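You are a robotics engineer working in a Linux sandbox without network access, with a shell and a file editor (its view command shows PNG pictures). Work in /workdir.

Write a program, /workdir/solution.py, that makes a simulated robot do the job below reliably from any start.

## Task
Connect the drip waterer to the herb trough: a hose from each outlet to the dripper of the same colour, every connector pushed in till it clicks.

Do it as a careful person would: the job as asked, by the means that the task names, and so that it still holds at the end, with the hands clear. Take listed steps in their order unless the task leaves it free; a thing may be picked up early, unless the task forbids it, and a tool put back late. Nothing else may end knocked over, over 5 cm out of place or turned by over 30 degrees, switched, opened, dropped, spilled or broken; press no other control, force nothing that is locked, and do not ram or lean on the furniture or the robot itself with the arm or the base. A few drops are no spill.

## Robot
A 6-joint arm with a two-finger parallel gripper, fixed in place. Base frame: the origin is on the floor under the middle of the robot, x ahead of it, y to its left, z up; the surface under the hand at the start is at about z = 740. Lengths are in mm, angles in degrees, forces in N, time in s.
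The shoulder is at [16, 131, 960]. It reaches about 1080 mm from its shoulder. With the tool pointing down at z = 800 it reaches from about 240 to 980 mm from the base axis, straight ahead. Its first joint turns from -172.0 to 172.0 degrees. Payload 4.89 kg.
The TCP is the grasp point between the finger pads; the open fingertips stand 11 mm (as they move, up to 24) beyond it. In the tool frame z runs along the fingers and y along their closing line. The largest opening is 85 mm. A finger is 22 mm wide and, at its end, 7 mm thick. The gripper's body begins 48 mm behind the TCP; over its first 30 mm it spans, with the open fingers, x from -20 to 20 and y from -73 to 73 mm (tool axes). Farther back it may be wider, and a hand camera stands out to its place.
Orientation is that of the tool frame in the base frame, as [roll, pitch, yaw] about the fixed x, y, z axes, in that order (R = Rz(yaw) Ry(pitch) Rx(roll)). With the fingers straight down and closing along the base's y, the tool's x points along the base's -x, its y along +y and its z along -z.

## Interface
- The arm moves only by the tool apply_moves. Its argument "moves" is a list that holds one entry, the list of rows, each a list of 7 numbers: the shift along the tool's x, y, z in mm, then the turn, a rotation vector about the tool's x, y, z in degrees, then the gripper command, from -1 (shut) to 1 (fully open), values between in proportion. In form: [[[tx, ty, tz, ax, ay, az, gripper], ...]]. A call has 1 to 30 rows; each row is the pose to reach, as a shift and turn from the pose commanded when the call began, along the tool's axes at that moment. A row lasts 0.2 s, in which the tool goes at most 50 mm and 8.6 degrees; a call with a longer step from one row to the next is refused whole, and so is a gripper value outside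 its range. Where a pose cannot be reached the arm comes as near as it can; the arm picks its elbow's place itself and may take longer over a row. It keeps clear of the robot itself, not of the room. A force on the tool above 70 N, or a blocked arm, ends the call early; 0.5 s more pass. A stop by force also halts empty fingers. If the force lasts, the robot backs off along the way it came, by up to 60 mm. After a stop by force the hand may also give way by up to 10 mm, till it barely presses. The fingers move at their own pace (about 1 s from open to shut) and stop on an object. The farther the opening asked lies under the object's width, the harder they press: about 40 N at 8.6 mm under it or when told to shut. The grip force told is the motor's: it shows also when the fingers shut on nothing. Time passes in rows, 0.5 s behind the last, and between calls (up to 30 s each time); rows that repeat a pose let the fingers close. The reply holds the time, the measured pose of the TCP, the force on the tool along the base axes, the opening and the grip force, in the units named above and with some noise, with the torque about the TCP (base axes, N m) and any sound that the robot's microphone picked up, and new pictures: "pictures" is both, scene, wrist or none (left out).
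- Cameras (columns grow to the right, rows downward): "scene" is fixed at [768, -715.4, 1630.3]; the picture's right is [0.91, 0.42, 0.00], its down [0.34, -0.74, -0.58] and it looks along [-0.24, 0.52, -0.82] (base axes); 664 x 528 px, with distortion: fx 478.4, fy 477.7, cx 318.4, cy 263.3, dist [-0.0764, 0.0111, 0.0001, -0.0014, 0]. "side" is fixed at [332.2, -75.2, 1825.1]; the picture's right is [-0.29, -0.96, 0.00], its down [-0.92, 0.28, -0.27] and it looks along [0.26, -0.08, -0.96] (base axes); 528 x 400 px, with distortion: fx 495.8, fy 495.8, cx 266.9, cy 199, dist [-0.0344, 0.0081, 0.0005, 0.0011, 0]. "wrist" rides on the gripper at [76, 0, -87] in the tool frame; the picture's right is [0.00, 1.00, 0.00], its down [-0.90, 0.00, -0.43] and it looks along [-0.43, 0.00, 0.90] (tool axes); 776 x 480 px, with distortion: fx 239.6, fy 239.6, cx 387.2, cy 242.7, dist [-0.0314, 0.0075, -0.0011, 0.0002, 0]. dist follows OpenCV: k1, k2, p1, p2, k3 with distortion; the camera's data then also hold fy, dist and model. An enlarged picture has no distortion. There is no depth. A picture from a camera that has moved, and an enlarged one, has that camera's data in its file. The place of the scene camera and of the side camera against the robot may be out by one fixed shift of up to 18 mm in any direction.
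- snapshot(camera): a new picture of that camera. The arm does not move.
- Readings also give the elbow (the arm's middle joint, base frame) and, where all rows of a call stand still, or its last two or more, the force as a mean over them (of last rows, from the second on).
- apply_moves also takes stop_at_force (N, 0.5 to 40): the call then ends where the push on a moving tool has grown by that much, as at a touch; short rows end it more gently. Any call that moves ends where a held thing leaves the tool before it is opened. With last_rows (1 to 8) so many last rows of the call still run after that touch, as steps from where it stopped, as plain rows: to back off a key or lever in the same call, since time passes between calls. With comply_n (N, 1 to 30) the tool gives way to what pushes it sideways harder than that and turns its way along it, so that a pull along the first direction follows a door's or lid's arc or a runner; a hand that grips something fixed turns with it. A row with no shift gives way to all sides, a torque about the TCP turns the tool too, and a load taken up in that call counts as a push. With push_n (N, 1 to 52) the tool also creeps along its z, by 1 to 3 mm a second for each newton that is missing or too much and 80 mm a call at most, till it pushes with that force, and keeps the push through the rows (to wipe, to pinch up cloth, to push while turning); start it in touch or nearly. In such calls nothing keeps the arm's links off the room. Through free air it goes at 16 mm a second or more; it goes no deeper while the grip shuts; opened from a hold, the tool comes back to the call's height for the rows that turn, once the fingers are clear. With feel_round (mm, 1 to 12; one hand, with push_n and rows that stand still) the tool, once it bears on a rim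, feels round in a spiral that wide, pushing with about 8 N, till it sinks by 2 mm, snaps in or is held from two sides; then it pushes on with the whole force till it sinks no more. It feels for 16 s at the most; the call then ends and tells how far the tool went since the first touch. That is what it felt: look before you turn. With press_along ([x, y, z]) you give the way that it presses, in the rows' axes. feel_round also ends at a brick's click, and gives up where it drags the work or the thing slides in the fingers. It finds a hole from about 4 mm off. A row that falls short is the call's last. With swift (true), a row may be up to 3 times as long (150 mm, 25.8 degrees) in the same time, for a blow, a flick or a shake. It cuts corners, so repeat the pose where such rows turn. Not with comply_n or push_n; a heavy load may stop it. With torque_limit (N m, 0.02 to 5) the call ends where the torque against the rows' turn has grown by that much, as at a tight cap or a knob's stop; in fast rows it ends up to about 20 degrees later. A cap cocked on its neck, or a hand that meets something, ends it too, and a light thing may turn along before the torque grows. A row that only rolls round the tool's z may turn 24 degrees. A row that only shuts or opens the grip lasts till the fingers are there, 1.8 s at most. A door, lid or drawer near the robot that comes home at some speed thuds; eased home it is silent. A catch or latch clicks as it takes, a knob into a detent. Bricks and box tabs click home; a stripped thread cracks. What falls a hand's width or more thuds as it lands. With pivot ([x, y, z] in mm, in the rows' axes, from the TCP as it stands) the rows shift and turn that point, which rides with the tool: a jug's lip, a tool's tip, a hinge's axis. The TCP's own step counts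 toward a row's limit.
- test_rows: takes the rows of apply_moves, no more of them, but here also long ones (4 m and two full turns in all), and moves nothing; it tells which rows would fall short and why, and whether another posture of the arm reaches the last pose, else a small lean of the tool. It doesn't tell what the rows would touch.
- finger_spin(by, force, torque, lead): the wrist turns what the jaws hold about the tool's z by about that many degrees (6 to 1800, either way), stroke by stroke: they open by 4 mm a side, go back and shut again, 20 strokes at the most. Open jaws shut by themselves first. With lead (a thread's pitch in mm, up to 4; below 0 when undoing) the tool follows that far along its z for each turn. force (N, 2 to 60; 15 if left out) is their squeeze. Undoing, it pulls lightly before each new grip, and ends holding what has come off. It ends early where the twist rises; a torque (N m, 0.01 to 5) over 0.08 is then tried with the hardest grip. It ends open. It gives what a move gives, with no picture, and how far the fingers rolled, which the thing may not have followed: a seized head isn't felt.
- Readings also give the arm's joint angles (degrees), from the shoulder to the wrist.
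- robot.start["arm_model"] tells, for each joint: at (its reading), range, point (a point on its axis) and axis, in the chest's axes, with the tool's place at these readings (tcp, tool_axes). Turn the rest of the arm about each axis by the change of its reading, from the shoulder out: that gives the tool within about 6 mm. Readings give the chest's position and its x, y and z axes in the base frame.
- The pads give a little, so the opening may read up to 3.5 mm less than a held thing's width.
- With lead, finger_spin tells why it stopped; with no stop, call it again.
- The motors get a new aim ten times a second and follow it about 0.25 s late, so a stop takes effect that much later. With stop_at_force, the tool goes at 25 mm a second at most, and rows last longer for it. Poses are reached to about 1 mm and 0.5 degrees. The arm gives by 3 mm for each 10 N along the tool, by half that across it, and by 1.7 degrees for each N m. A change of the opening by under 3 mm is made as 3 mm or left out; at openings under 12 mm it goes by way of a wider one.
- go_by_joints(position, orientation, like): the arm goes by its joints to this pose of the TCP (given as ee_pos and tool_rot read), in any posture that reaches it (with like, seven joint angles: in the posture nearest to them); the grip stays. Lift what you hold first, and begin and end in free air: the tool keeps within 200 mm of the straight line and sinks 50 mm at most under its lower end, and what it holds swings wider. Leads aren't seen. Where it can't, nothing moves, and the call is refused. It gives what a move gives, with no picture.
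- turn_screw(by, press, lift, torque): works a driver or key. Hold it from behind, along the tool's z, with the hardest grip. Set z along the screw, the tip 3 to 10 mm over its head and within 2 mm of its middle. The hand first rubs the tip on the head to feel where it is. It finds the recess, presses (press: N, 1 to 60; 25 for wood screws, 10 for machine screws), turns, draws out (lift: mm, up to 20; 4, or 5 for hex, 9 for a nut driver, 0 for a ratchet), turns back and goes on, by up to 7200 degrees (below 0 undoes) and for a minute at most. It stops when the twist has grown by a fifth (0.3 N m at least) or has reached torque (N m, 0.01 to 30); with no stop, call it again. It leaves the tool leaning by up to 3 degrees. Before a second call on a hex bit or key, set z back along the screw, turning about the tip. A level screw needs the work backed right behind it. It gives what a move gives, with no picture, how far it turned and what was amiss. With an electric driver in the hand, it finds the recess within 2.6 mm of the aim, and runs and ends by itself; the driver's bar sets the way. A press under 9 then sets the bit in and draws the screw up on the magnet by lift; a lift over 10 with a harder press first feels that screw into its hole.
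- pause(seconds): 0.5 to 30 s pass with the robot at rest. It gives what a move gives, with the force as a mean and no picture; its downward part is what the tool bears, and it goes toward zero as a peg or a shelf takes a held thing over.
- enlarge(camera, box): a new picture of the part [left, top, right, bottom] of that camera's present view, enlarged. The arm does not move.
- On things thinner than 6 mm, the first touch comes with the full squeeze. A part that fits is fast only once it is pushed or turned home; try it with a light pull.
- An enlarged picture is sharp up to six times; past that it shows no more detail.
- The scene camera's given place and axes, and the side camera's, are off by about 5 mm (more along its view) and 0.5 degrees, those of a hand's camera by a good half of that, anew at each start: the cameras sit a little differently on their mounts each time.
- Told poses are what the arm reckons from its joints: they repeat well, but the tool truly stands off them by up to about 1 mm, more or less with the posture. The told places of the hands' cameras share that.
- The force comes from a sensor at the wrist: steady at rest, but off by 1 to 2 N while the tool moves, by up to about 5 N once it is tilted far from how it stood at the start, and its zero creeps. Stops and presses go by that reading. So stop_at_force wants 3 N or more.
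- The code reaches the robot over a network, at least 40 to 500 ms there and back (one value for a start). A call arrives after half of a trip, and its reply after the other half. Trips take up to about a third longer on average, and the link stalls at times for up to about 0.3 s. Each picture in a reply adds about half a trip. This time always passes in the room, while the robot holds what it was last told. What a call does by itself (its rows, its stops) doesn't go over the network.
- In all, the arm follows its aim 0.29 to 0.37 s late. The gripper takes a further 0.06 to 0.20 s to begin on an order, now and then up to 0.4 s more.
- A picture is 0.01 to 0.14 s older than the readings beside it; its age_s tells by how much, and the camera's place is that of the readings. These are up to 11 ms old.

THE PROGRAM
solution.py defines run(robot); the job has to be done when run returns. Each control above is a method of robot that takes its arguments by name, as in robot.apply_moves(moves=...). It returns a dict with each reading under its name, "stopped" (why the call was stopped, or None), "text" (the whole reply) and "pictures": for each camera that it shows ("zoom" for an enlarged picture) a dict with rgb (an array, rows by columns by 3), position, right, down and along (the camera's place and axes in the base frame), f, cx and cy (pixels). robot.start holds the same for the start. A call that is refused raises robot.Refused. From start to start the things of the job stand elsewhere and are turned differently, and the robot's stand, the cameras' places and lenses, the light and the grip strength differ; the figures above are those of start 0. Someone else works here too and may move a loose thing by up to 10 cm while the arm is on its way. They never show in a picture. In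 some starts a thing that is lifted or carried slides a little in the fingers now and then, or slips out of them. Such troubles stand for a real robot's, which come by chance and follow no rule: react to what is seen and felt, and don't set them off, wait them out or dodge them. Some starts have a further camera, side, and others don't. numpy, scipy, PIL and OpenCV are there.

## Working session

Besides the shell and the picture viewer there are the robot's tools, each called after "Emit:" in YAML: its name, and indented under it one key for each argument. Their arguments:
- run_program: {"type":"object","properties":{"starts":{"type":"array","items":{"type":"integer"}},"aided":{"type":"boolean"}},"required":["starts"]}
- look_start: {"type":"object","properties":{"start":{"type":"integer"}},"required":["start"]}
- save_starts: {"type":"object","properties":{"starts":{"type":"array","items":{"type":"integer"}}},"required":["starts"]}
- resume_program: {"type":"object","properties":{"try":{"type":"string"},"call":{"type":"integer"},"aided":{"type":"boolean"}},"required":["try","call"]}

Start 0 reads:
time: 0.0
ee_pos: [527.2, 299.8, 1044.8]
tool_rot: [179.9, -0.2, -179.9]
ft_force: [0.0, 0.0, 0.0]
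torque: [0.0, 0.0, 0.0]
width: 85.2
finger_force: 0.0
joint angles: [18.7, 7.9, 0.0, 95.9, 103.7, 89.9, 18.6]
elbow: [113.1, 25.0, 1380.8]
chest position: [0.1, -0.1, 960.1]
chest axes: [[1.0, 0.0, 0.0], [0.0, 1.0, 0.0], [0.0, 0.0, 1.0]]
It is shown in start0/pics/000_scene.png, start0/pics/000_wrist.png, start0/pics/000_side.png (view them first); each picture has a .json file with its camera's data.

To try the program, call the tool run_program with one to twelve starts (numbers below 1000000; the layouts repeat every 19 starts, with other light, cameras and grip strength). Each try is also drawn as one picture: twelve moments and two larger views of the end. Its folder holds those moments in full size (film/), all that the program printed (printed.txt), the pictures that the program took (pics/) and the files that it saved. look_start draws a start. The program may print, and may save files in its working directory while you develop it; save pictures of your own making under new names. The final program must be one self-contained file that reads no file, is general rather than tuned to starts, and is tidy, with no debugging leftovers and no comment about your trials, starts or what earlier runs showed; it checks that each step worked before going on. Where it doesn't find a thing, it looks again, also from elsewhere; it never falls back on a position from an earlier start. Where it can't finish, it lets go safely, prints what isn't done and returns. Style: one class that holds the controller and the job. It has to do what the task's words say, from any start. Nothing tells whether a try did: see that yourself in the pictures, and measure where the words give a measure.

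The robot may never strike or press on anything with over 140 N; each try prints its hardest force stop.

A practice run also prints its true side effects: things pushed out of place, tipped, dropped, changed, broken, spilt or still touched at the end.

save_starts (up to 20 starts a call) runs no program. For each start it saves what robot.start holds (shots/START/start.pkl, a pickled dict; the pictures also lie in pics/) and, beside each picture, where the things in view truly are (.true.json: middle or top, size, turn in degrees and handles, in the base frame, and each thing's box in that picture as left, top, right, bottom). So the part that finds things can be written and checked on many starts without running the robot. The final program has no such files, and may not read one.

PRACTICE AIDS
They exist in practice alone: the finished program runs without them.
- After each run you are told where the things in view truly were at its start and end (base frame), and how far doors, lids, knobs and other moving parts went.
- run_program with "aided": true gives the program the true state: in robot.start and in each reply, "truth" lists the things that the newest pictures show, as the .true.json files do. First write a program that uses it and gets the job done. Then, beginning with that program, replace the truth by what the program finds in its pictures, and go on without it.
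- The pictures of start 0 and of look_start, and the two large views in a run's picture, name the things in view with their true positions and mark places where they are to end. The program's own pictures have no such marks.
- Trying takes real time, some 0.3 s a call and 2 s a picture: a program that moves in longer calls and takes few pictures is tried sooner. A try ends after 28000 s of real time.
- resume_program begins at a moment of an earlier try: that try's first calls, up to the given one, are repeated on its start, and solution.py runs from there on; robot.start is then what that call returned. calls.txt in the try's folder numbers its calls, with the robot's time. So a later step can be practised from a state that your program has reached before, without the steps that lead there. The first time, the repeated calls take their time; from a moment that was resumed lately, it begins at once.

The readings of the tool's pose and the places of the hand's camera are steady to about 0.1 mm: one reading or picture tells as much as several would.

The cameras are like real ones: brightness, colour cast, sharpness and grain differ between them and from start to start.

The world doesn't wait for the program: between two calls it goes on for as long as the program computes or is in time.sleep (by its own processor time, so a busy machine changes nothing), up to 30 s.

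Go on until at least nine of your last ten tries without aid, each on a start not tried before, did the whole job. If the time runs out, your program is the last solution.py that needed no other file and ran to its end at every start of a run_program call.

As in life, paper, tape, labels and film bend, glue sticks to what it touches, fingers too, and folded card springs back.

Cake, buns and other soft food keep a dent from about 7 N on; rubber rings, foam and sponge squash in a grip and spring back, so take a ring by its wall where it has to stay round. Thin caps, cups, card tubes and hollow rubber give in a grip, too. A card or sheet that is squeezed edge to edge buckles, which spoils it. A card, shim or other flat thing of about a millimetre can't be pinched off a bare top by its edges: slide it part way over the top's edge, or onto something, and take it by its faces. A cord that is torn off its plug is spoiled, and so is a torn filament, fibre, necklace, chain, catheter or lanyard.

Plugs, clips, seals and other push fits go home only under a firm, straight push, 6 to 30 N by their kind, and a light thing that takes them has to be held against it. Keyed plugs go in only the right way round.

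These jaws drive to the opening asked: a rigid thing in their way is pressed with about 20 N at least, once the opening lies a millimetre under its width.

```bash
cd /workdir; ls -laR . | head -50; for f in start0/pics/*.json; do echo $f; cat $f; echo; done; nproc; free -g; python3 -c "import cv2, scipy, numpy; print(cv2.__version__, scipy.__version__, numpy.__version__)"
```

```text
.:
total 16
drwxr-xr-x  4 agent agent 4096 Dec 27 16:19 .
drwxr-xr-x 22 root  root  4096 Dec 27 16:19 ..
drwxr-xr-x  2 agent agent 4096 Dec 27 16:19 pics
drwxr-xr-x  3 agent agent 4096 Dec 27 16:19 start0

./pics:
total 8
drwxr-xr-x 2 agent agent 4096 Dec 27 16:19 .
drwxr-xr-x 4 agent agent 4096 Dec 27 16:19 ..

./start0:
total 12
drwxr-xr-x 3 agent agent 4096 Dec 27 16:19 .
drwxr-xr-x 4 agent agent 4096 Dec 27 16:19 ..
drwxr-xr-x 2 agent agent 4096 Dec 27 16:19 pics

./start0/pics:
total 1368
drwxr-xr-x 2 agent agent   4096 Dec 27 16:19 .
drwxr-xr-x 3 agent agent   4096 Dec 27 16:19 ..
-rw-r--r-- 1 agent agent    275 Jan  1  1970 000_scene.json
-rw-r--r-- 1 agent agent 495334 Jan  1  1970 000_scene.png
-rw-r--r-- 1 agent agent    274 Jan  1  1970 000_side.json
-rw-r--r-- 1 agent agent 301984 Jan  1  1970 000_side.png
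-rw-r--r-- 1 agent agent    270 Jan  1  1970 000_wrist.json
-rw-r--r-- 1 agent agent 578431 Jan  1  1970 000_wrist.png
start0/pics/000_scene.json
{"position": [768.0, -715.4, 1630.3], "right": [0.9067, 0.4217, 0.0], "down": [0.3449, -0.7415, -0.5755], "along": [-0.2427, 0.5218, -0.8178], "f": 478.4, "cx": 318.4, "cy": 263.3, "fy": 477.7, "dist": [-0.0764, 0.0111, 0.0001, -0.0014, 0], "model": "radial", "age_s": 0.113}
start0/pics/000_side.json
{"position": [332.2, -75.2, 1825.1], "right": [-0.2906, -0.9568, 0.0], "down": [-0.921, 0.2797, -0.2711], "along": [0.2594, -0.0788, -0.9625], "f": 495.8, "cx": 266.9, "cy": 199.0, "fy": 495.8, "dist": [-0.0344, 0.0081, 0.0005, 0.0011, 0], "model": "radial", "age_s": 0.106}
start0/pics/000_wrist.json
{"position": [450.7, 299.5, 1132.8], "right": [-0.0022, 1.0, 0.0033], "down": [0.904, 0.0007, 0.4277], "along": [0.4277, 0.0039, -0.904], "f": 239.6, "cx": 387.2, "cy": 242.7, "fy": 239.6, "dist": [-0.0314, 0.0075, -0.0011, 0.0002, 0], "model": "radial", "age_s": 0.106}
2
               total        used        free      shared  buff/cache   available
Mem:               3           0           3           0           0           3
Swap:              0           0           0
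4.12.0 1.16.1 2.3.5
```

View /workdir/start0/pics/000_scene.png

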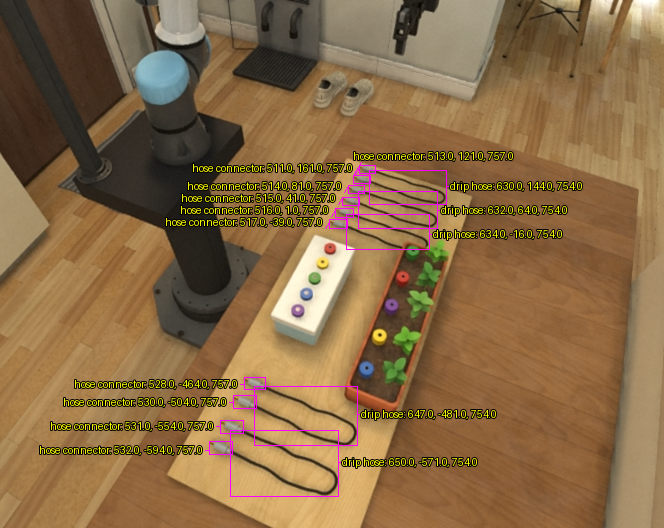

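View /workdir/start0/pics/000_wrist.png

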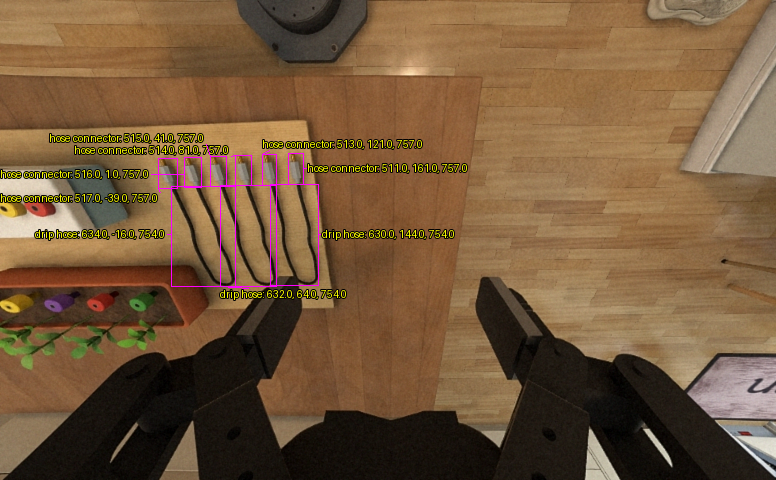

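View /workdir/start0/pics/000_side.png

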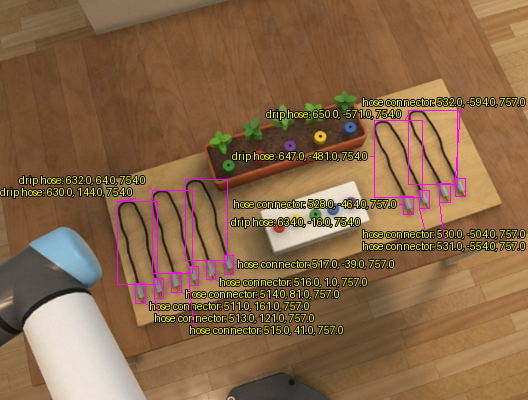

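Emit:
save_starts:
  starts: [0,1,2,3,4,5,6,7,8,9,10,11,12,13,14,15,16,17,18]

```text
shots/0: start.pkl, pics/000_scene.true.json, pics/000_wrist.true.json, pics/000_side.true.json
shots/1: start.pkl, pics/000_scene.true.json, pics/000_wrist.true.json, pics/000_side.true.json
shots/2: start.pkl, pics/000_scene.true.json, pics/000_wrist.true.json, pics/000_side.true.json
shots/3: start.pkl, pics/000_scene.true.json, pics/000_wrist.true.json, pics/000_side.true.json
shots/4: start.pkl, pics/000_scene.true.json, pics/000_wrist.true.json, pics/000_side.true.json
shots/5: start.pkl, pics/000_scene.true.json, pics/000_wrist.true.json, pics/000_side.true.json
shots/6: start.pkl, pics/000_scene.true.json, pics/000_wrist.true.json, pics/000_side.true.json
shots/7: start.pkl, pics/000_scene.true.json, pics/000_wrist.true.json, pics/000_side.true.json
shots/8: start.pkl, pics/000_scene.true.json, pics/000_wrist.true.json, pics/000_side.true.json
shots/9: start.pkl, pics/000_scene.true.json, pics/000_wrist.true.json, pics/000_side.true.json
shots/10: start.pkl, pics/000_scene.true.json, pics/000_wrist.true.json, pics/000_side.true.json
shots/11: start.pkl, pics/000_scene.true.json, pics/000_wrist.true.json, pics/000_side.true.json
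shots/12: start.pkl, pics/000_scene.true.json, pics/000_wrist.true.json, pics/000_side.true.json
shots/13: start.pkl, pics/000_scene.true.json, pics/000_wrist.true.json, pics/000_side.true.json
shots/14: start.pkl, pics/000_scene.true.json, pics/000_wrist.true.json, pics/000_side.true.json
shots/15: start.pkl, pics/000_scene.true.json, pics/000_wrist.true.json, pics/000_side.true.json
shots/16: start.pkl, pics/000_scene.true.json, pics/000_wrist.true.json, pics/000_side.true.json
shots/17: start.pkl, pics/000_scene.true.json, pics/000_wrist.true.json, pics/000_side.true.json
shots/18: start.pkl, pics/000_scene.true.json, pics/000_wrist.true.json, pics/000_side.true.json
```

```bash
cd /workdir; ls -R shots/0; cat shots/0/pics/000_scene.true.json; echo; python3 -c "
import pickle,numpy as np
d=pickle.load(open('shots/0/start.pkl','rb'))
for k,v in d.items():
    if k=='pictures':
        for c,p in v.items(): print(c,{a:(b.shape if hasattr(b,'shape') and a=='rgb' else b) for a,b in p.items()})
    else: print(k,repr(v))
"
```

```text
shots/0:
pics
start.pkl

shots/0/pics:
000_scene.json
000_scene.png
000_scene.true.json
000_side.json
000_side.png
000_side.true.json
000_wrist.json
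000_wrist.png
000_wrist.true.json
{"time_s": 0.0, "things": [{"name": "drip hose", "centre": [630.0, 144.0, 754.0], "corners": [[720.0, 160.0, 753.0], [531.0, 161.0, 757.0], [532.0, 121.0, 757.0], [717.0, 133.0, 753.0]], "top_z": 757.0, "box": [369, 170, 446, 204]}, {"name": "hose connector", "centre": [511.0, 161.0, 757.0], "size": [14.0, 14.0, 43.0], "yaw": -88.0, "tilt": 90, "foot_top_z": [750.0, 764.0], "box": [359, 165, 375, 173]}, {"name": "hose connector", "centre": [513.0, 121.0, 757.0], "size": [14.0, 14.0, 43.0], "yaw": -88.0, "tilt": 90, "foot_top_z": [750.0, 764.0], "box": [353, 175, 370, 183]}, {"name": "drip hose", "centre": [632.0, 64.0, 754.0], "corners": [[722.0, 81.0, 753.0], [533.0, 81.0, 757.0], [534.0, 41.0, 757.0], [719.0, 53.0, 753.0]], "top_z": 757.0, "box": [358, 191, 437, 228]}, {"name": "hose connector", "centre": [514.0, 81.0, 757.0], "size": [14.0, 14.0, 43.0], "yaw": -88.0, "tilt": 90, "foot_top_z": [750.0, 764.0], "box": [348, 185, 364, 193]}, {"name": "hose connector", "centre": [515.0, 41.0, 757.0], "size": [14.0, 14.0, 43.0], "yaw": -88.0, "tilt": 90, "foot_top_z": [750.0, 764.0], "box": [342, 197, 359, 205]}, {"name": "drip hose", "centre": [634.0, -16.0, 754.0], "corners": [[724.0, 1.0, 753.0], [535.0, 1.0, 757.0], [536.0, -39.0, 757.0], [721.0, -27.0, 753.0]], "top_z": 757.0, "box": [346, 214, 429, 249]}, {"name": "hose connector", "centre": [516.0, 1.0, 757.0], "size": [14.0, 14.0, 43.0], "yaw": -88.0, "tilt": 90, "foot_top_z": [750.0, 764.0], "box": [335, 208, 353, 217]}, {"name": "hose connector", "centre": [517.0, -39.0, 757.0], "size": [14.0, 14.0, 43.0], "yaw": -88.0, "tilt": 90, "foot_top_z": [750.0, 764.0], "box": [329, 219, 347, 228]}, {"name": "drip hose", "centre": [647.0, -481.0, 754.0], "corners": [[737.0, -464.0, 753.0],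 [548.0, -464.0, 757.0], [549.0, -504.0, 757.0], [734.0, -492.0, 753.0]], "top_z": 757.0, "box": [254, 386, 357, 445]}, {"name": "hose connector", "centre": [528.0, -464.0, 757.0], "size": [14.0, 14.0, 43.0], "yaw": -88.0, "tilt": 90, "foot_top_z": [750.0, 764.0], "box": [244, 377, 265, 389]}, {"name": "hose connector", "centre": [530.0, -504.0, 757.0], "size": [14.0, 14.0, 43.0], "yaw": -88.0, "tilt": 90, "foot_top_z": [750.0, 764.0], "box": [233, 395, 256, 408]}, {"name": "drip hose", "centre": [650.0, -571.0, 754.0], "corners": [[739.0, -554.0, 753.0], [550.0, -554.0, 757.0], [551.0, -594.0, 757.0], [737.0, -582.0, 753.0]], "top_z": 757.0, "box": [230, 430, 338, 496]}, {"name": "hose connector", "centre": [531.0, -554.0, 757.0], "size": [14.0, 14.0, 43.0], "yaw": -88.0, "tilt": 90, "foot_top_z": [750.0, 764.0], "box": [220, 420, 243, 433]}, {"name": "hose connector", "centre": [532.0, -594.0, 757.0], "size": [14.0, 14.0, 43.0], "yaw": -88.0, "tilt": 90, "foot_top_z": [750.0, 764.0], "box": [209, 441, 232, 454]}]}
stopped None
text 'time: 0.0\nee_pos: [527.2, 299.8, 1044.8]\ntool_rot: [179.9, -0.2, -179.9]\nft_force: [0.0, 0.0, 0.0]\ntorque: [0.0, 0.0, 0.0]\nwidth: 85.2\nfinger_force: 0.0\njoint angles: [18.7, 7.9, 0.0, 95.9, 103.7, 89.9, 18.6]\nelbow: [113.1, 25.0, 1380.8]\nchest position: [0.1, -0.1, 960.1]\nchest axes: [[1.0, 0.0, 0.0], [0.0, 1.0, 0.0], [0.0, 0.0, 1.0]]'
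time 0.0
ee_pos [527.2, 299.8, 1044.8]
tool_rot [179.9, -0.2, -179.9]
ft_force [0.0, 0.0, 0.0]
torque [0.0, 0.0, 0.0]
width 85.2
finger_force 0.0
joint angles [18.7, 7.9, 0.0, 95.9, 103.7, 89.9, 18.6]
elbow [113.1, 25.0, 1380.8]
chest position [0.1, -0.1, 960.1]
chest axes [[1.0, 0.0, 0.0], [0.0, 1.0, 0.0], [0.0, 0.0, 1.0]]
scene {'position': array([ 768. , -715.4, 1630.3]), 'right': array([0.9067, 0.4217, 0.    ]), 'down': array([ 0.3449, -0.7415, -0.5755]), 'along': array([-0.2427,  0.5218, -0.8178]), 'f': 478.4, 'cx': 318.4, 'cy': 263.3, 'fy': 477.7, 'dist': array([-0.0764,  0.0111,  0.0001, -0.0014,  0.    ]), 'model': 'radial', 'age_s': 0.113, 'rgb': (528, 664, 3)}
wrist {'position': array([ 450.7,  299.5, 1132.8]), 'right': array([-0.0022,  1.    ,  0.0033]), 'down': array([9.040e-01, 7.000e-04, 4.277e-01]), 'along': array([ 0.4277,  0.0039, -0.904 ]), 'f': 239.6, 'cx': 387.2, 'cy': 242.7, 'fy': 239.6, 'dist': array([-0.0314,  0.0075, -0.0011,  0.0002,  0.    ]), 'model': 'radial', 'age_s': 0.106, 'rgb': (480, 776, 3)}
side {'position': array([ 332.2,  -75.2, 1825.1]), 'right': array([-0.2906, -0.9568,  0.    ]), 'down': array([-0.921 ,  0.2797, -0.2711]), 'along': array([ 0.2594, -0.0788, -0.9625]), 'f': 495.8, 'cx': 266.9, 'cy': 199.0, 'fy': 495.8, 'dist': array([-0.0344,  0.0081,  0.0005,  0.0011,  0.    ]), 'model': 'radial', 'age_s': 0.106, 'rgb': (400, 528, 3)}
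arm_model {'at': [18.67, 7.92, 0.0, 95.95, 103.73, 89.89, 18.56], 'range': [[-170.0, 170.0], [-95.0, 112.0], [0.0, 0.0], [2.0, 164.0], [-66.0, 273.0], [-170.0, 170.0], [-175.0, 175.0]], 'point': [[60.0, 0.0, 0.0], [15.8, 130.7, 0.0], [15.8, 130.7, 0.0], [113.3, 25.4, 420.9], [473.8, 147.2, 327.0], [433.2, 267.5, 327.0], [527.6, 299.6, 226.7]], 'axis': [[0.0, 0.0, 1.0], [-0.3201, 0.9474, 0.0], [0.0, 0.0, 0.0], [-0.3201, 0.9474, 0.0], [0.3201, -0.9474, 0.0], [-0.9474, -0.3201, 0.0025], [-0.003, 0.0011, -1.0]], 'slides': [False, False, False, False, False, False, False], 'tcp': [527.2, 299.8, 84.7], 'tool_axes': [[-1.0, -0.0018, 0.003], [-0.0018, 1.0, 0.0011], [-0.003, 0.0011, -1.0]]}
```

```bash
cd /workdir; python3 -c "
import pickle,numpy as np,json,cv2
ims=[]
for s in range(19):
    d=pickle.load(open(f'shots/{s}/start.pkl','rb'))
    print(s,d['ee_pos'],d['tool_rot'],d['joint angles'],d['chest position'],list(d['pictures']), d['pictures']['scene']['position'],d['pictures']['scene']['rgb'].shape,d['pictures']['wrist']['rgb'].shape, d['pictures']['wrist']['f'])
    t=json.load(open(f'shots/{s}/pics/000_scene.true.json'))['things']
    print('    ',[(x['centre'],x['yaw']) for x in t if x['name']=='hose connector'], set(x['name'] for x in t))
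    ims.append(cv2.resize(d['pictures']['scene']['rgb'][:,:,::-1],(664,528)))
ims.append(ims[0]*0)
for k in range(0,20,4):
    cv2.imwrite(f'/tmp/m{k//4}.png',np.vstack([np.hstack(ims[k:k+2]),np.hstack(ims[k+2:k+4])]))
"
```

```text
0 [527.2, 299.8, 1044.8] [179.9, -0.2, -179.9] [18.7, 7.9, 0.0, 95.9, 103.7, 89.9, 18.6] [0.1, -0.1, 960.1] ['scene', 'wrist', 'side'] [ 768.  -715.4 1630.3] (528, 664, 3) (480, 776, 3) 239.6
     [([511.0, 161.0, 757.0], -88.0), ([513.0, 121.0, 757.0], -88.0), ([514.0, 81.0, 757.0], -88.0), ([515.0, 41.0, 757.0], -88.0), ([516.0, 1.0, 757.0], -88.0), ([517.0, -39.0, 757.0], -88.0), ([528.0, -464.0, 757.0], -88.0), ([530.0, -504.0, 757.0], -88.0), ([531.0, -554.0, 757.0], -88.0), ([532.0, -594.0, 757.0], -88.0)] {'hose connector', 'drip hose'}
1 [447.3, -433.4, 1076.0] [180.0, 0.0, -179.9] [-61.6, 10.6, 0.0, 88.2, 98.8, 90.0, -61.6] [-0.1, 0.0, 960.0] ['scene', 'wrist', 'side'] [  459.4 -1048.4  1497.3] (528, 664, 3) (480, 776, 3) 239.6
     [([691.0, -104.0, 757.0], -136.0), ([663.0, -131.0, 757.0], -136.0), ([634.0, -159.0, 757.0], -136.0), ([605.0, -187.0, 757.0], -136.0), ([576.0, -214.0, 757.0], -136.0), ([547.0, -242.0, 757.0], -136.0), ([239.0, -535.0, 757.0], -136.0), ([210.0, -562.0, 757.0], -136.0), ([174.0, -597.0, 757.0], -136.0), ([145.0, -624.0, 757.0], -136.0)] {'hose connector', 'drip waterer', 'drip hose'}
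2 [421.3, -451.1, 1041.7] [-180.0, 0.0, -179.9] [-64.7, 11.1, 0.0, 92.7, 103.8, 90.0, -64.8] [-0.0, -0.1, 959.9] ['scene', 'wrist', 'side'] [ 991.  -633.8 1579.4] (528, 664, 3) (480, 776, 3) 239.6
     [([608.0, -362.0, 757.0], -139.0), ([578.0, -388.0, 757.0], -139.0), ([548.0, -415.0, 757.0], -139.0), ([518.0, -441.0, 757.0], -139.0), ([488.0, -467.0, 757.0], -139.0), ([458.0, -494.0, 757.0], -139.0), ([139.0, -775.0, 757.0], -139.0), ([109.0, -801.0, 757.0], -139.0), ([72.0, -834.0, 757.0], -139.0), ([42.0, -861.0, 757.0], -139.0)] {'hose connector', 'drip waterer', 'drip hose'}
3 [265.2, -373.0, 1052.6] [180.0, 0.0, 180.0] [-79.6, -10.8, 0.0, 112.9, 102.2, 90.0, -79.5] [-0.0, -0.2, 959.8] ['scene', 'wrist', 'side'] [1125.4 -323.6 1560.5] (528, 664, 3) (480, 776, 3) 239.6
     [([727.0, -14.0, 757.0], -133.0), ([700.0, -43.0, 757.0], -133.0), ([673.0, -72.0, 757.0], -133.0), ([645.0, -101.0, 757.0], -133.0), ([618.0, -130.0, 757.0], -133.0), ([590.0, -160.0, 757.0], -133.0), ([299.0, -469.0, 757.0], -133.0), ([272.0, -498.0, 757.0], -133.0), ([238.0, -535.0, 757.0], -133.0), ([210.0, -564.0, 757.0], -133.0)] {'hose connector', 'drip waterer', 'drip hose'}
4 [557.9, -57.5, 1108.3] [-180.0, 0.0, 180.0] [-22.1, -1.0, 0.0, 96.1, 95.1, 90.0, -22.1] [-0.1, -0.1, 960.2] ['scene', 'wrist', 'side'] [ 795.8  974.5 1416.7] (528, 664, 3) (480, 776, 3) 239.6
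     [([394.0, 475.0, 757.0], -48.0), ([421.0, 446.0, 757.0], -48.0), ([448.0, 416.0, 757.0], -48.0), ([475.0, 386.0, 757.0], -48.0), ([502.0, 357.0, 757.0], -48.0), ([528.0, 327.0, 757.0], -48.0), ([813.0, 12.0, 757.0], -48.0), ([840.0, -18.0, 757.0], -48.0), ([874.0, -55.0, 757.0], -48.0), ([900.0, -85.0, 757.0], -48.0)] {'hose connector', 'drip waterer', 'drip hose'}
5 [528.7, -356.4, 1058.4] [179.9, 0.0, 180.0] [-50.4, 12.1, 0.0, 89.0, 101.0, 89.9, -50.4] [0.1, 0.0, 960.0] ['scene', 'wrist', 'side'] [  512.3 -1392.5  1180.6] (528, 664, 3) (480, 776, 3) 239.6
     [([602.0, -305.0, 757.0], -137.0), ([573.0, -332.0, 757.0], -137.0), ([543.0, -359.0, 757.0], -137.0), ([514.0, -387.0, 757.0], -137.0), ([485.0, -414.0, 757.0], -137.0), ([455.0, -441.0, 757.0], -137.0), ([143.0, -729.0, 757.0], -137.0), ([114.0, -756.0, 757.0], -137.0), ([77.0, -790.0, 757.0], -137.0), ([47.0, -817.0, 757.0], -137.0)] {'hose connector', 'drip waterer', 'drip hose'}
6 [543.8, 298.5, 1050.2] [179.9, 0.0, -179.9] [18.0, 9.5, 0.0, 93.3, 102.9, 90.0, 18.0] [-0.1, 0.0, 960.1] ['scene', 'wrist', 'side'] [ 348.5 -731.  1365.4] (528, 664, 3) (480, 776, 3) 239.6
     [([492.0, 362.0, 757.0], -87.0), ([494.0, 322.0, 757.0], -88.0), ([495.0, 282.0, 757.0], -87.0), ([497.0, 242.0, 757.0], -88.0), ([499.0, 203.0, 757.0], -87.0), ([501.0, 163.0, 757.0], -88.0), ([519.0, -262.0, 757.0], -87.0), ([521.0, -302.0, 757.0], -88.0), ([523.0, -352.0, 757.0], -87.0), ([525.0, -392.0, 757.0], -88.0)] {'hose connector', 'drip waterer', 'drip hose'}
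7 [585.0, -60.9, 1035.8] [-180.0, 0.1, 179.9] [-21.3, 4.5, 0.0, 101.2, 105.8, 89.9, -21.2] [-0.0, 0.0, 960.1] ['scene', 'wrist', 'side'] [ 939.4  523.3 1448.3] (528, 664, 3) (480, 776, 3) 239.6
     [([365.0, 460.0, 757.0], -90.0), ([365.0, 420.0, 757.0], -90.0), ([365.0, 380.0, 757.0], -90.0), ([365.0, 340.0, 757.0], -90.0), ([365.0, 300.0, 757.0], -90.0), ([366.0, 260.0, 757.0], -90.0), ([367.0, -165.0, 757.0], -90.0), ([367.0, -205.0, 757.0], -90.0), ([368.0, -255.0, 757.0], -90.0), ([368.0, -295.0, 757.0], -90.0)] {'hose connector', 'herb trough', 'drip hose'}
8 [557.0, -46.0, 1093.8] [-180.0, 0.1, 179.9] [-20.9, -1.2, 0.0, 98.3, 97.3, 89.9, -20.8] [-0.1, -0.1, 960.0] ['scene', 'wrist', 'side'] [1008.3 -176.2 1407. ] (528, 664, 3) (480, 776, 3) 239.6
     [([232.0, 594.0, 757.0], -42.0), ([262.0, 567.0, 757.0], -42.0), ([291.0, 540.0, 757.0], -42.0), ([321.0, 514.0, 757.0], -42.0), ([351.0, 487.0, 757.0], -42.0), ([380.0, 460.0, 757.0], -42.0), ([695.0, 174.0, 757.0], -42.0), ([724.0, 147.0, 757.0], -42.0), ([761.0, 114.0, 757.0], -42.0), ([791.0, 87.0, 757.0], -42.0)] {'hose connector', 'drip hose'}
9 [401.7, -320.5, 1076.6] [-179.9, 0.1, -179.9] [-59.8, -5.2, 0.0, 104.7, 99.7, 90.0, -59.9] [-0.0, 0.0, 960.1] ['scene', 'wrist', 'side'] [ -194.2 -1071.2  1384.8] (528, 664, 3) (480, 776, 3) 239.6
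     [([581.0, -270.0, 757.0], -140.0), ([551.0, -295.0, 757.0], -140.0), ([520.0, -321.0, 757.0], -140.0), ([490.0, -347.0, 757.0], -140.0), ([459.0, -373.0, 757.0], -140.0), ([429.0, -399.0, 757.0], -140.0), ([104.0, -673.0, 757.0], -140.0), ([74.0, -699.0, 757.0], -140.0), ([35.0, -731.0, 757.0], -140.0), ([5.0, -757.0, 757.0], -140.0)] {'hose connector', 'drip waterer', 'drip hose'}
10 [527.4, 189.0, 1026.8] [180.0, 0.0, -180.0] [6.6, 1.6, 0.0, 105.6, 107.2, 90.0, 6.6] [0.0, -0.1, 960.0] ['scene', 'wrist', 'side'] [1044.7 -642.8 1439.6] (528, 664, 3) (480, 776, 3) 239.6
     [([490.0, 239.0, 757.0], -89.0), ([491.0, 199.0, 757.0], -89.0), ([492.0, 159.0, 757.0], -89.0), ([492.0, 119.0, 757.0], -89.0), ([493.0, 79.0, 757.0], -89.0), ([494.0, 39.0, 757.0], -89.0), ([504.0, -386.0, 757.0], -89.0), ([505.0, -426.0, 757.0], -89.0), ([506.0, -476.0, 757.0], -89.0), ([507.0, -516.0, 757.0], -89.0)] {'hose connector', 'drip waterer', 'drip hose'}
11 [346.2, -258.9, 1010.2] [180.0, 0.0, 180.0] [-62.5, -15.3, 0.0, 122.8, 107.5, 90.0, -62.5] [0.2, -0.0, 960.1] ['scene', 'wrist', 'side'] [1061.8  207.3 1645.5] (528, 664, 3) (480, 776, 3) 239.6
     [([688.0, 266.0, 757.0], -92.0), ([687.0, 226.0, 757.0], -92.0), ([685.0, 186.0, 757.0], -92.0), ([684.0, 146.0, 757.0], -92.0), ([683.0, 106.0, 757.0], -92.0), ([681.0, 66.0, 757.0], -92.0), ([666.0, -358.0, 757.0], -92.0), ([664.0, -398.0, 757.0], -92.0), ([663.0, -448.0, 757.0], -92.0), ([661.0, -488.0, 757.0], -92.0)] {'hose connector', 'drip waterer', 'drip hose'}
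12 [557.9, 55.0, 1035.4] [-180.0, 0.1, -180.0] [-9.2, 0.7, 0.0, 105.2, 106.0, 90.0, -9.3] [-0.0, 0.0, 960.0] ['scene', 'wrist', 'side'] [-293.8  659.1 1610.8] (528, 664, 3) (480, 776, 3) 239.6
     [([527.0, 500.0, 757.0], -89.0), ([527.0, 460.0, 757.0], -89.0), ([528.0, 420.0, 757.0], -89.0), ([529.0, 380.0, 757.0], -89.0), ([530.0, 340.0, 757.0], -89.0), ([531.0, 300.0, 757.0], -89.0), ([539.0, -125.0, 757.0], -89.0), ([540.0, -165.0, 757.0], -89.0), ([541.0, -215.0, 757.0], -89.0), ([542.0, -255.0, 757.0], -89.0)] {'hose connector', 'drip waterer', 'drip hose'}
13 [481.0, -105.3, 1073.8] [-179.9, 0.0, -180.0] [-32.0, -10.1, 0.0, 109.3, 99.2, 90.1, -32.0] [-0.1, -0.0, 960.1] ['scene', 'wrist', 'side'] [1077.1  273.6 1590.6] (528, 664, 3) (480, 776, 3) 239.6
     [([626.0, 164.0, 757.0], -86.0), ([629.0, 124.0, 757.0], -86.0), ([632.0, 84.0, 757.0], -86.0), ([635.0, 44.0, 757.0], -86.0), ([638.0, 5.0, 757.0], -86.0), ([641.0, -35.0, 757.0], -86.0), ([674.0, -459.0, 757.0], -86.0), ([677.0, -499.0, 757.0], -86.0), ([681.0, -549.0, 757.0], -86.0), ([684.0, -589.0, 757.0], -86.0)] {'hose connector', 'drip waterer', 'drip hose'}
14 [400.0, 219.6, 1055.2] [-180.0, 0.0, -180.0] [13.5, -14.0, 0.0, 115.0, 101.0, 90.0, 13.5] [-0.1, -0.1, 959.8] ['scene', 'wrist', 'side'] [ 785.4  789.3 1671.4] (528, 664, 3) (480, 776, 3) 239.6
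     [([269.0, 539.0, 757.0], -45.0), ([298.0, 511.0, 757.0], -45.0), ([326.0, 483.0, 757.0], -45.0), ([355.0, 455.0, 757.0], -45.0), ([383.0, 427.0, 757.0], -45.0), ([412.0, 399.0, 757.0], -45.0), ([715.0, 101.0, 757.0], -45.0), ([743.0, 73.0, 757.0], -45.0), ([779.0, 37.0, 757.0], -45.0), ([807.0, 9.0, 757.0], -45.0)] {'hose connector', 'drip waterer', 'drip hose'}
15 [440.6, -213.0, 1116.9] [-179.9, -0.1, 180.0] [-47.0, -10.3, 0.0, 103.1, 92.7, 90.1, -47.1] [-0.1, 0.1, 959.9] ['scene', 'wrist', 'side'] [ 781.8  554.4 1411.1] (528, 664, 3) (480, 776, 3) 239.6
     [([598.0, 211.0, 757.0], -93.0), ([596.0, 171.0, 757.0], -93.0), ([594.0, 131.0, 757.0], -93.0), ([591.0, 91.0, 757.0], -93.0), ([589.0, 51.0, 757.0], -93.0), ([587.0, 12.0, 757.0], -93.0), ([562.0, -413.0, 757.0], -93.0), ([560.0, -453.0, 757.0], -93.0), ([557.0, -503.0, 757.0], -93.0), ([554.0, -543.0, 757.0], -93.0)] {'hose connector', 'drip waterer', 'drip hose'}
16 [520.5, -194.4, 1070.1] [180.0, 0.0, -179.9] [-38.5, -0.5, 0.0, 101.2, 100.8, 90.0, -38.5] [0.0, 0.0, 959.9] ['scene', 'wrist', 'side'] [-190.2 -542.2 1372.4] (528, 664, 3) (480, 776, 3) 239.6
     [([746.0, -25.0, 757.0], -131.0), ([720.0, -55.0, 757.0], -132.0), ([693.0, -85.0, 757.0], -131.0), ([667.0, -115.0, 757.0], -132.0), ([640.0, -145.0, 757.0], -131.0), ([614.0, -175.0, 757.0], -132.0), ([332.0, -493.0, 757.0], -131.0), ([305.0, -523.0, 757.0], -132.0), ([272.0, -561.0, 757.0], -131.0), ([246.0, -591.0, 757.0], -132.0)] {'hose connector', 'drip waterer', 'drip hose'}
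17 [55.0, -467.3, 1101.4] [179.9, 0.0, 180.0] [-107.3, -5.7, 0.0, 101.5, 95.8, 90.1, -107.2] [0.0, 0.0, 960.1] ['scene', 'wrist', 'side'] [ -241.1 -1097.   1380.7] (528, 664, 3) (480, 776, 3) 239.6
     [([501.0, -261.0, 757.0], -138.0), ([471.0, -288.0, 757.0], -138.0), ([441.0, -315.0, 757.0], -138.0), ([411.0, -341.0, 757.0], -138.0), ([381.0, -368.0, 757.0], -138.0), ([351.0, -395.0, 757.0], -138.0), ([34.0, -677.0, 757.0], -138.0), ([4.0, -704.0, 757.0], -138.0), ([-33.0, -737.0, 757.0], -138.0), ([-63.0, -764.0, 757.0], -138.0)] {'hose connector', 'drip waterer', 'drip hose'}
18 [501.8, 298.1, 1026.3] [179.9, 0.1, -179.9] [19.4, 5.5, 0.0, 101.5, 107.1, 89.9, 19.4] [-0.2, -0.1, 960.1] ['scene', 'wrist', 'side'] [ 721.5 -560.2 1414.1] (528, 664, 3) (480, 776, 3) 239.6
     [([500.0, 512.0, 757.0], -87.0), ([502.0, 472.0, 757.0], -87.0), ([504.0, 432.0, 757.0], -87.0), ([506.0, 392.0, 757.0], -87.0), ([508.0, 352.0, 757.0], -87.0), ([510.0, 313.0, 757.0], -87.0), ([530.0, -112.0, 757.0], -87.0), ([532.0, -152.0, 757.0], -87.0), ([535.0, -202.0, 757.0], -87.0), ([537.0, -242.0, 757.0], -87.0)] {'hose connector', 'drip waterer', 'drip hose'}
```

View /tmp/m0.png

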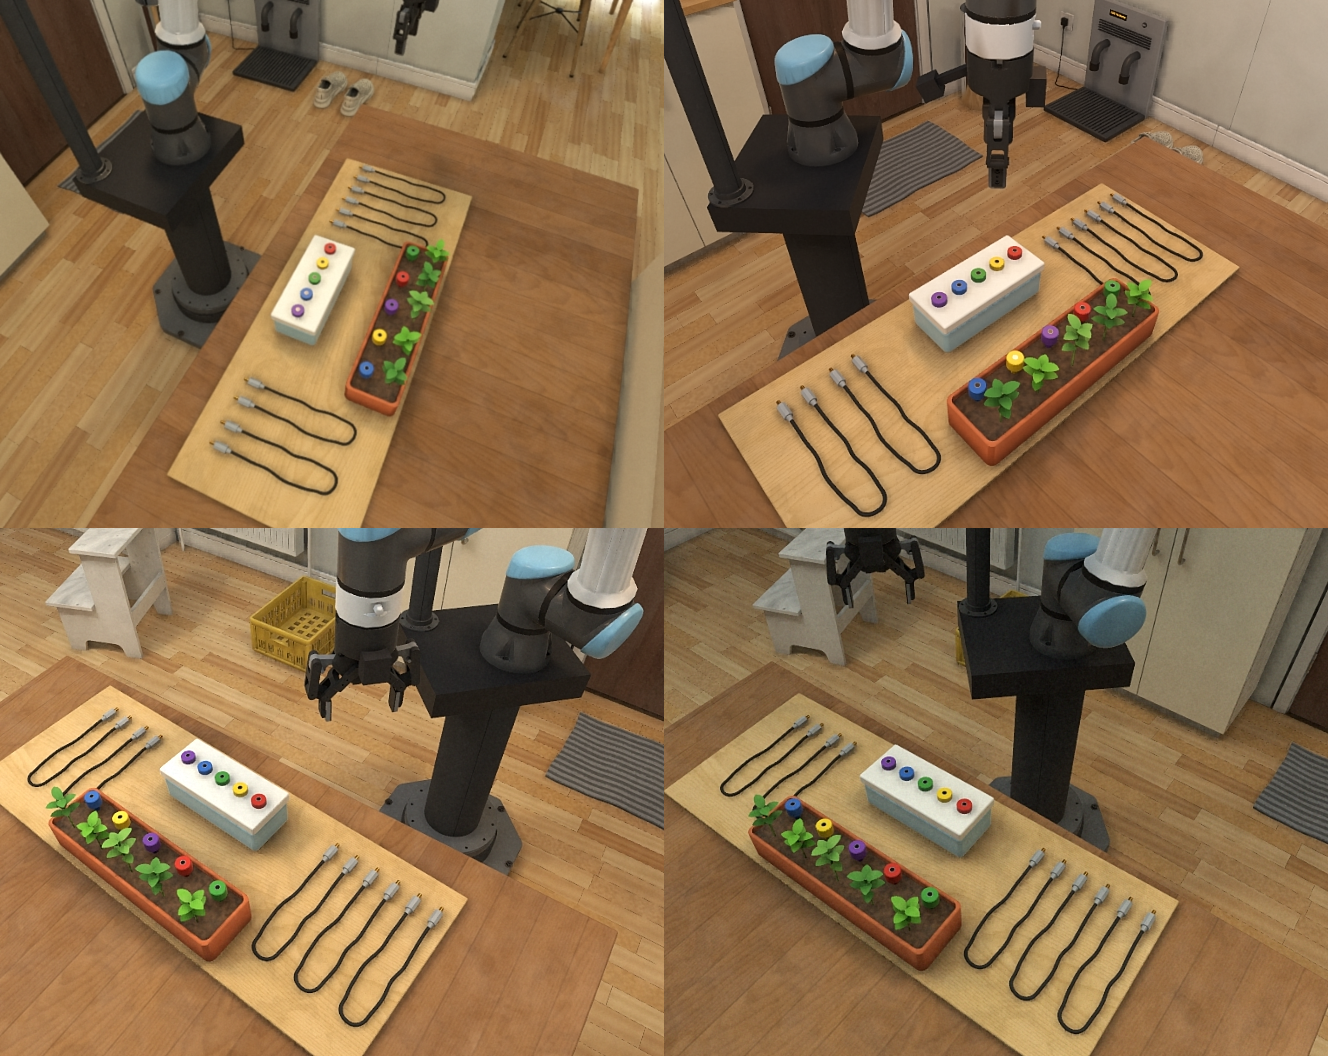

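View /tmp/m1.png

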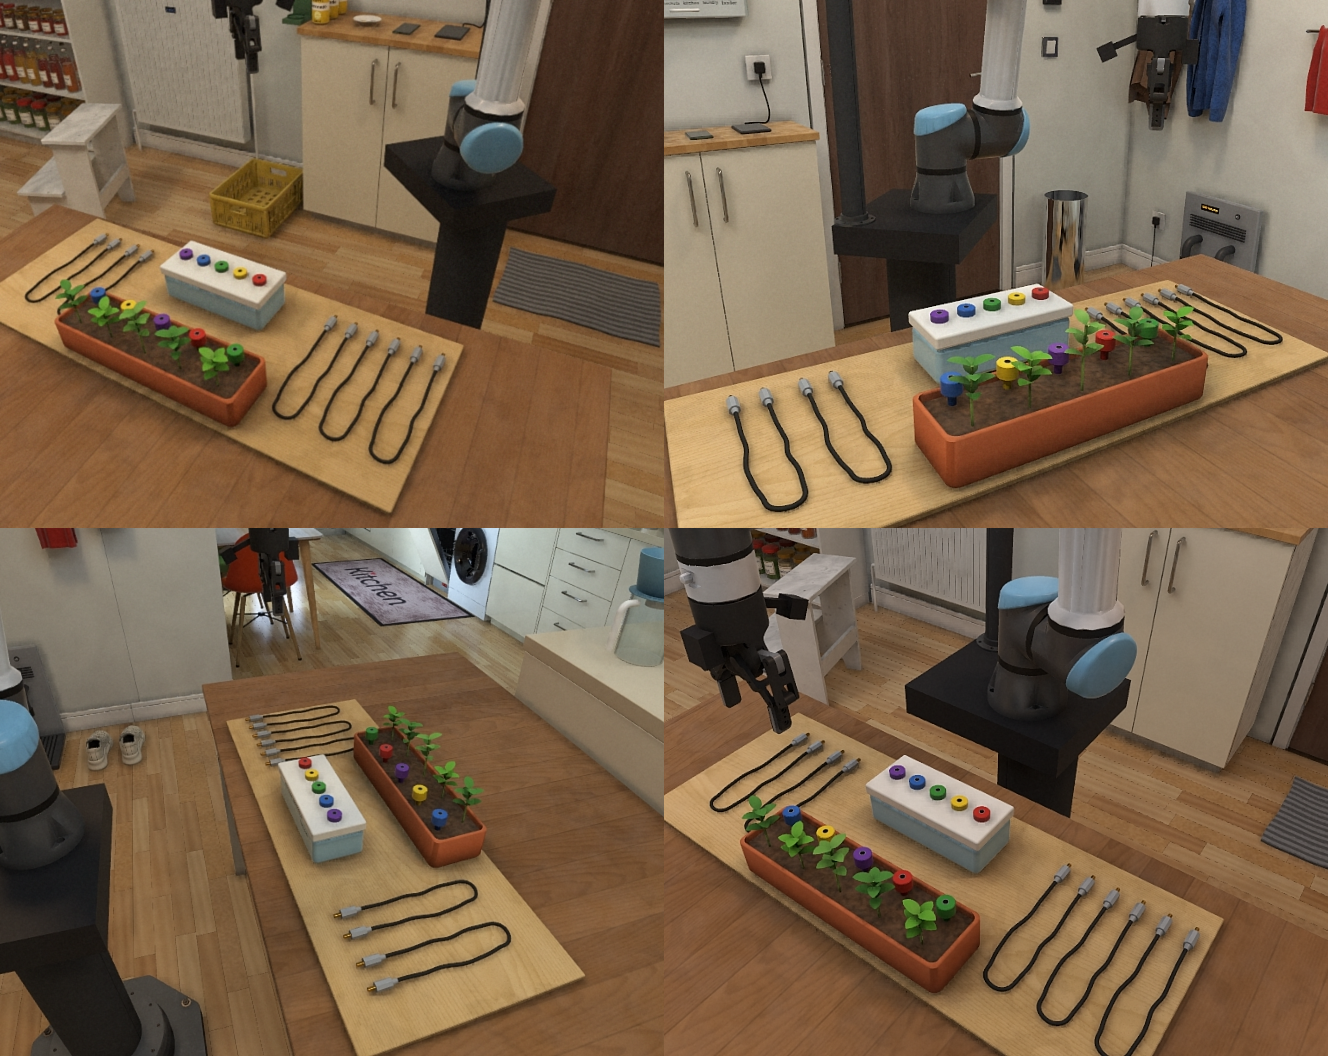

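View /tmp/m2.png

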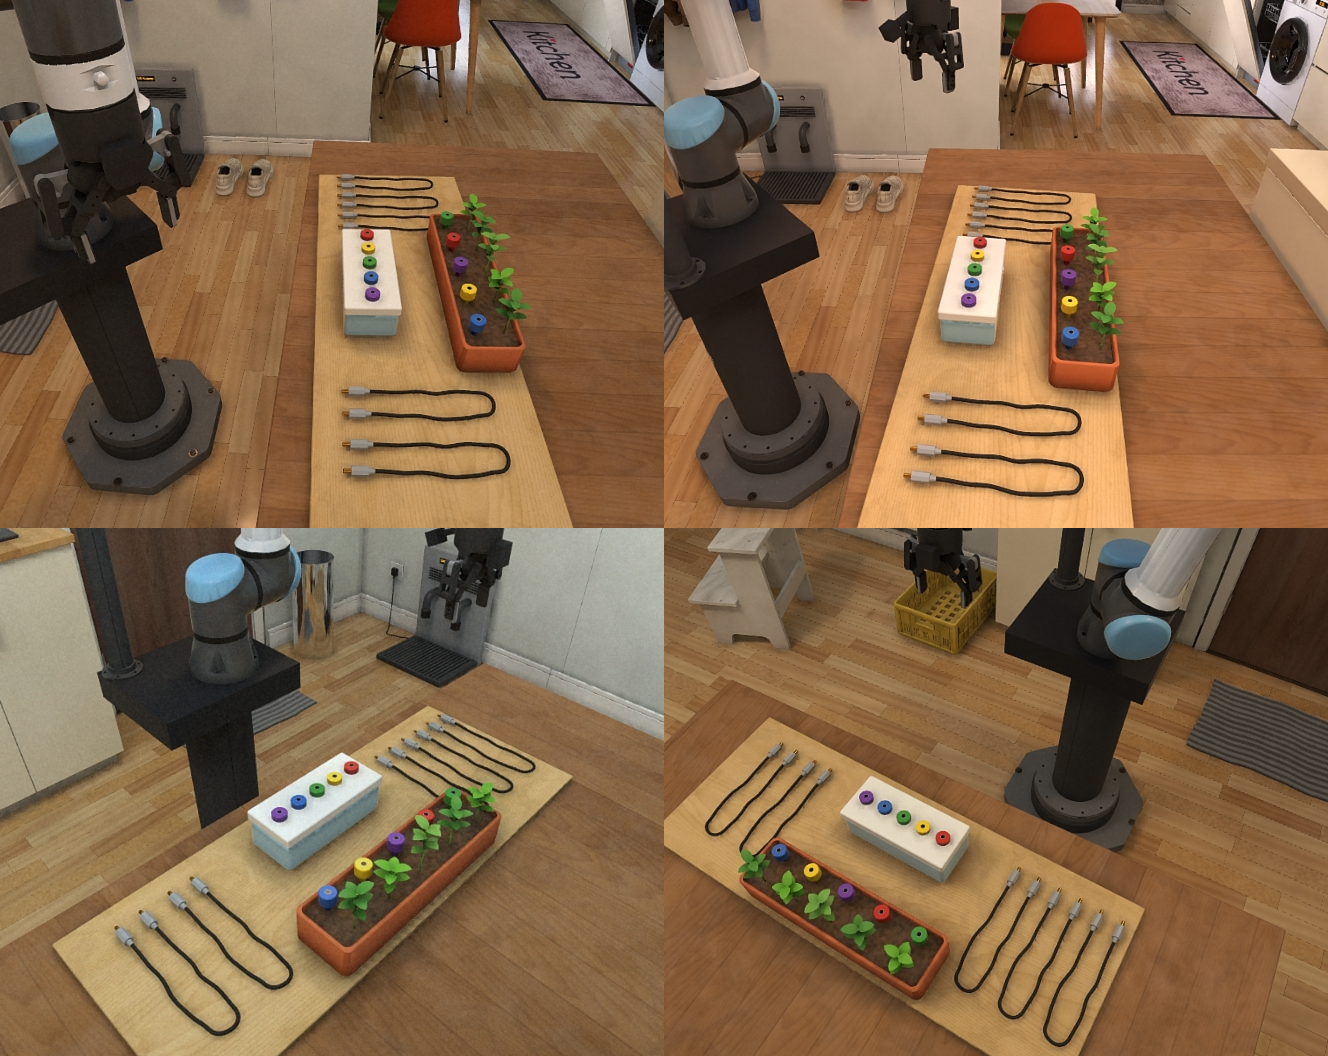

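```bash
cd /workdir; python3 -c "
import json,glob
for s in range(19):
  seen=set()
  for f in glob.glob(f'shots/{s}/pics/*.true.json'):
    for t in json.load(open(f))['things']:
        if t['name'] not in ('hose connector','drip hose') and t['name'] not in seen:
            seen.add(t['name']); print(s,{k:v for k,v in t.items() if k!='box'})
"
```

```text
1 {'name': 'drip waterer', 'centre': [418.0, -404.0, 792.0], 'size': [214.0, 94.0, 84.0], 'yaw': -136.0, 'tilt': 0, 'foot_top_z': [750.0, 834.0]}
2 {'name': 'drip waterer', 'centre': [324.0, -651.0, 792.0], 'size': [214.0, 94.0, 84.0], 'yaw': -139.0, 'tilt': 0, 'foot_top_z': [750.0, 834.0]}
3 {'name': 'drip waterer', 'centre': [471.0, -329.0, 792.0], 'size': [214.0, 94.0, 84.0], 'yaw': -133.0, 'tilt': 0, 'foot_top_z': [750.0, 834.0]}
4 {'name': 'drip waterer', 'centre': [688.0, 195.0, 792.0], 'size': [214.0, 94.0, 84.0], 'yaw': -48.0, 'tilt': 0, 'foot_top_z': [750.0, 834.0]}
5 {'name': 'drip waterer', 'centre': [325.0, -602.0, 792.0], 'size': [214.0, 94.0, 84.0], 'yaw': -137.0, 'tilt': 0, 'foot_top_z': [750.0, 834.0]}
6 {'name': 'drip waterer', 'centre': [539.0, -41.0, 792.0], 'size': [214.0, 94.0, 84.0], 'yaw': -88.0, 'tilt': 0, 'foot_top_z': [750.0, 834.0]}
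7 {'name': 'herb trough', 'centre': [581.0, 56.0, 822.0], 'size': [360.0, 100.0, 144.0], 'yaw': -90.0, 'tilt': 0, 'foot_top_z': [750.0, 894.0]}
9 {'name': 'drip waterer', 'centre': [291.0, -554.0, 792.0], 'size': [214.0, 94.0, 84.0], 'yaw': -140.0, 'tilt': 0, 'foot_top_z': [750.0, 834.0]}
10 {'name': 'drip waterer', 'centre': [528.0, -165.0, 792.0], 'size': [214.0, 94.0, 84.0], 'yaw': -89.0, 'tilt': 0, 'foot_top_z': [750.0, 834.0]}
11 {'name': 'drip waterer', 'centre': [703.0, -139.0, 792.0], 'size': [214.0, 94.0, 84.0], 'yaw': -92.0, 'tilt': 0, 'foot_top_z': [750.0, 834.0]}
12 {'name': 'drip waterer', 'centre': [564.0, 96.0, 792.0], 'size': [214.0, 94.0, 84.0], 'yaw': -89.0, 'tilt': 0, 'foot_top_z': [750.0, 834.0]}
13 {'name': 'drip waterer', 'centre': [687.0, -237.0, 792.0], 'size': [214.0, 94.0, 84.0], 'yaw': -86.0, 'tilt': 0, 'foot_top_z': [750.0, 834.0]}
14 {'name': 'drip waterer', 'centre': [579.0, 276.0, 792.0], 'size': [214.0, 94.0, 84.0], 'yaw': -45.0, 'tilt': 0, 'foot_top_z': [750.0, 834.0]}
15 {'name': 'drip waterer', 'centre': [604.0, -195.0, 792.0], 'size': [214.0, 94.0, 84.0], 'yaw': -93.0, 'tilt': 0, 'foot_top_z': [750.0, 834.0]}
16 {'name': 'drip waterer', 'centre': [500.0, -348.0, 792.0], 'size': [214.0, 94.0, 84.0], 'yaw': -131.0, 'tilt': 0, 'foot_top_z': [750.0, 834.0]}
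17 {'name': 'drip waterer', 'centre': [218.0, -553.0, 792.0], 'size': [214.0, 94.0, 84.0], 'yaw': -138.0, 'tilt': 0, 'foot_top_z': [750.0, 834.0]}
18 {'name': 'drip waterer', 'centre': [549.0, 109.0, 792.0], 'size': [214.0, 94.0, 84.0], 'yaw': -87.0, 'tilt': 0, 'foot_top_z': [750.0, 834.0]}
```

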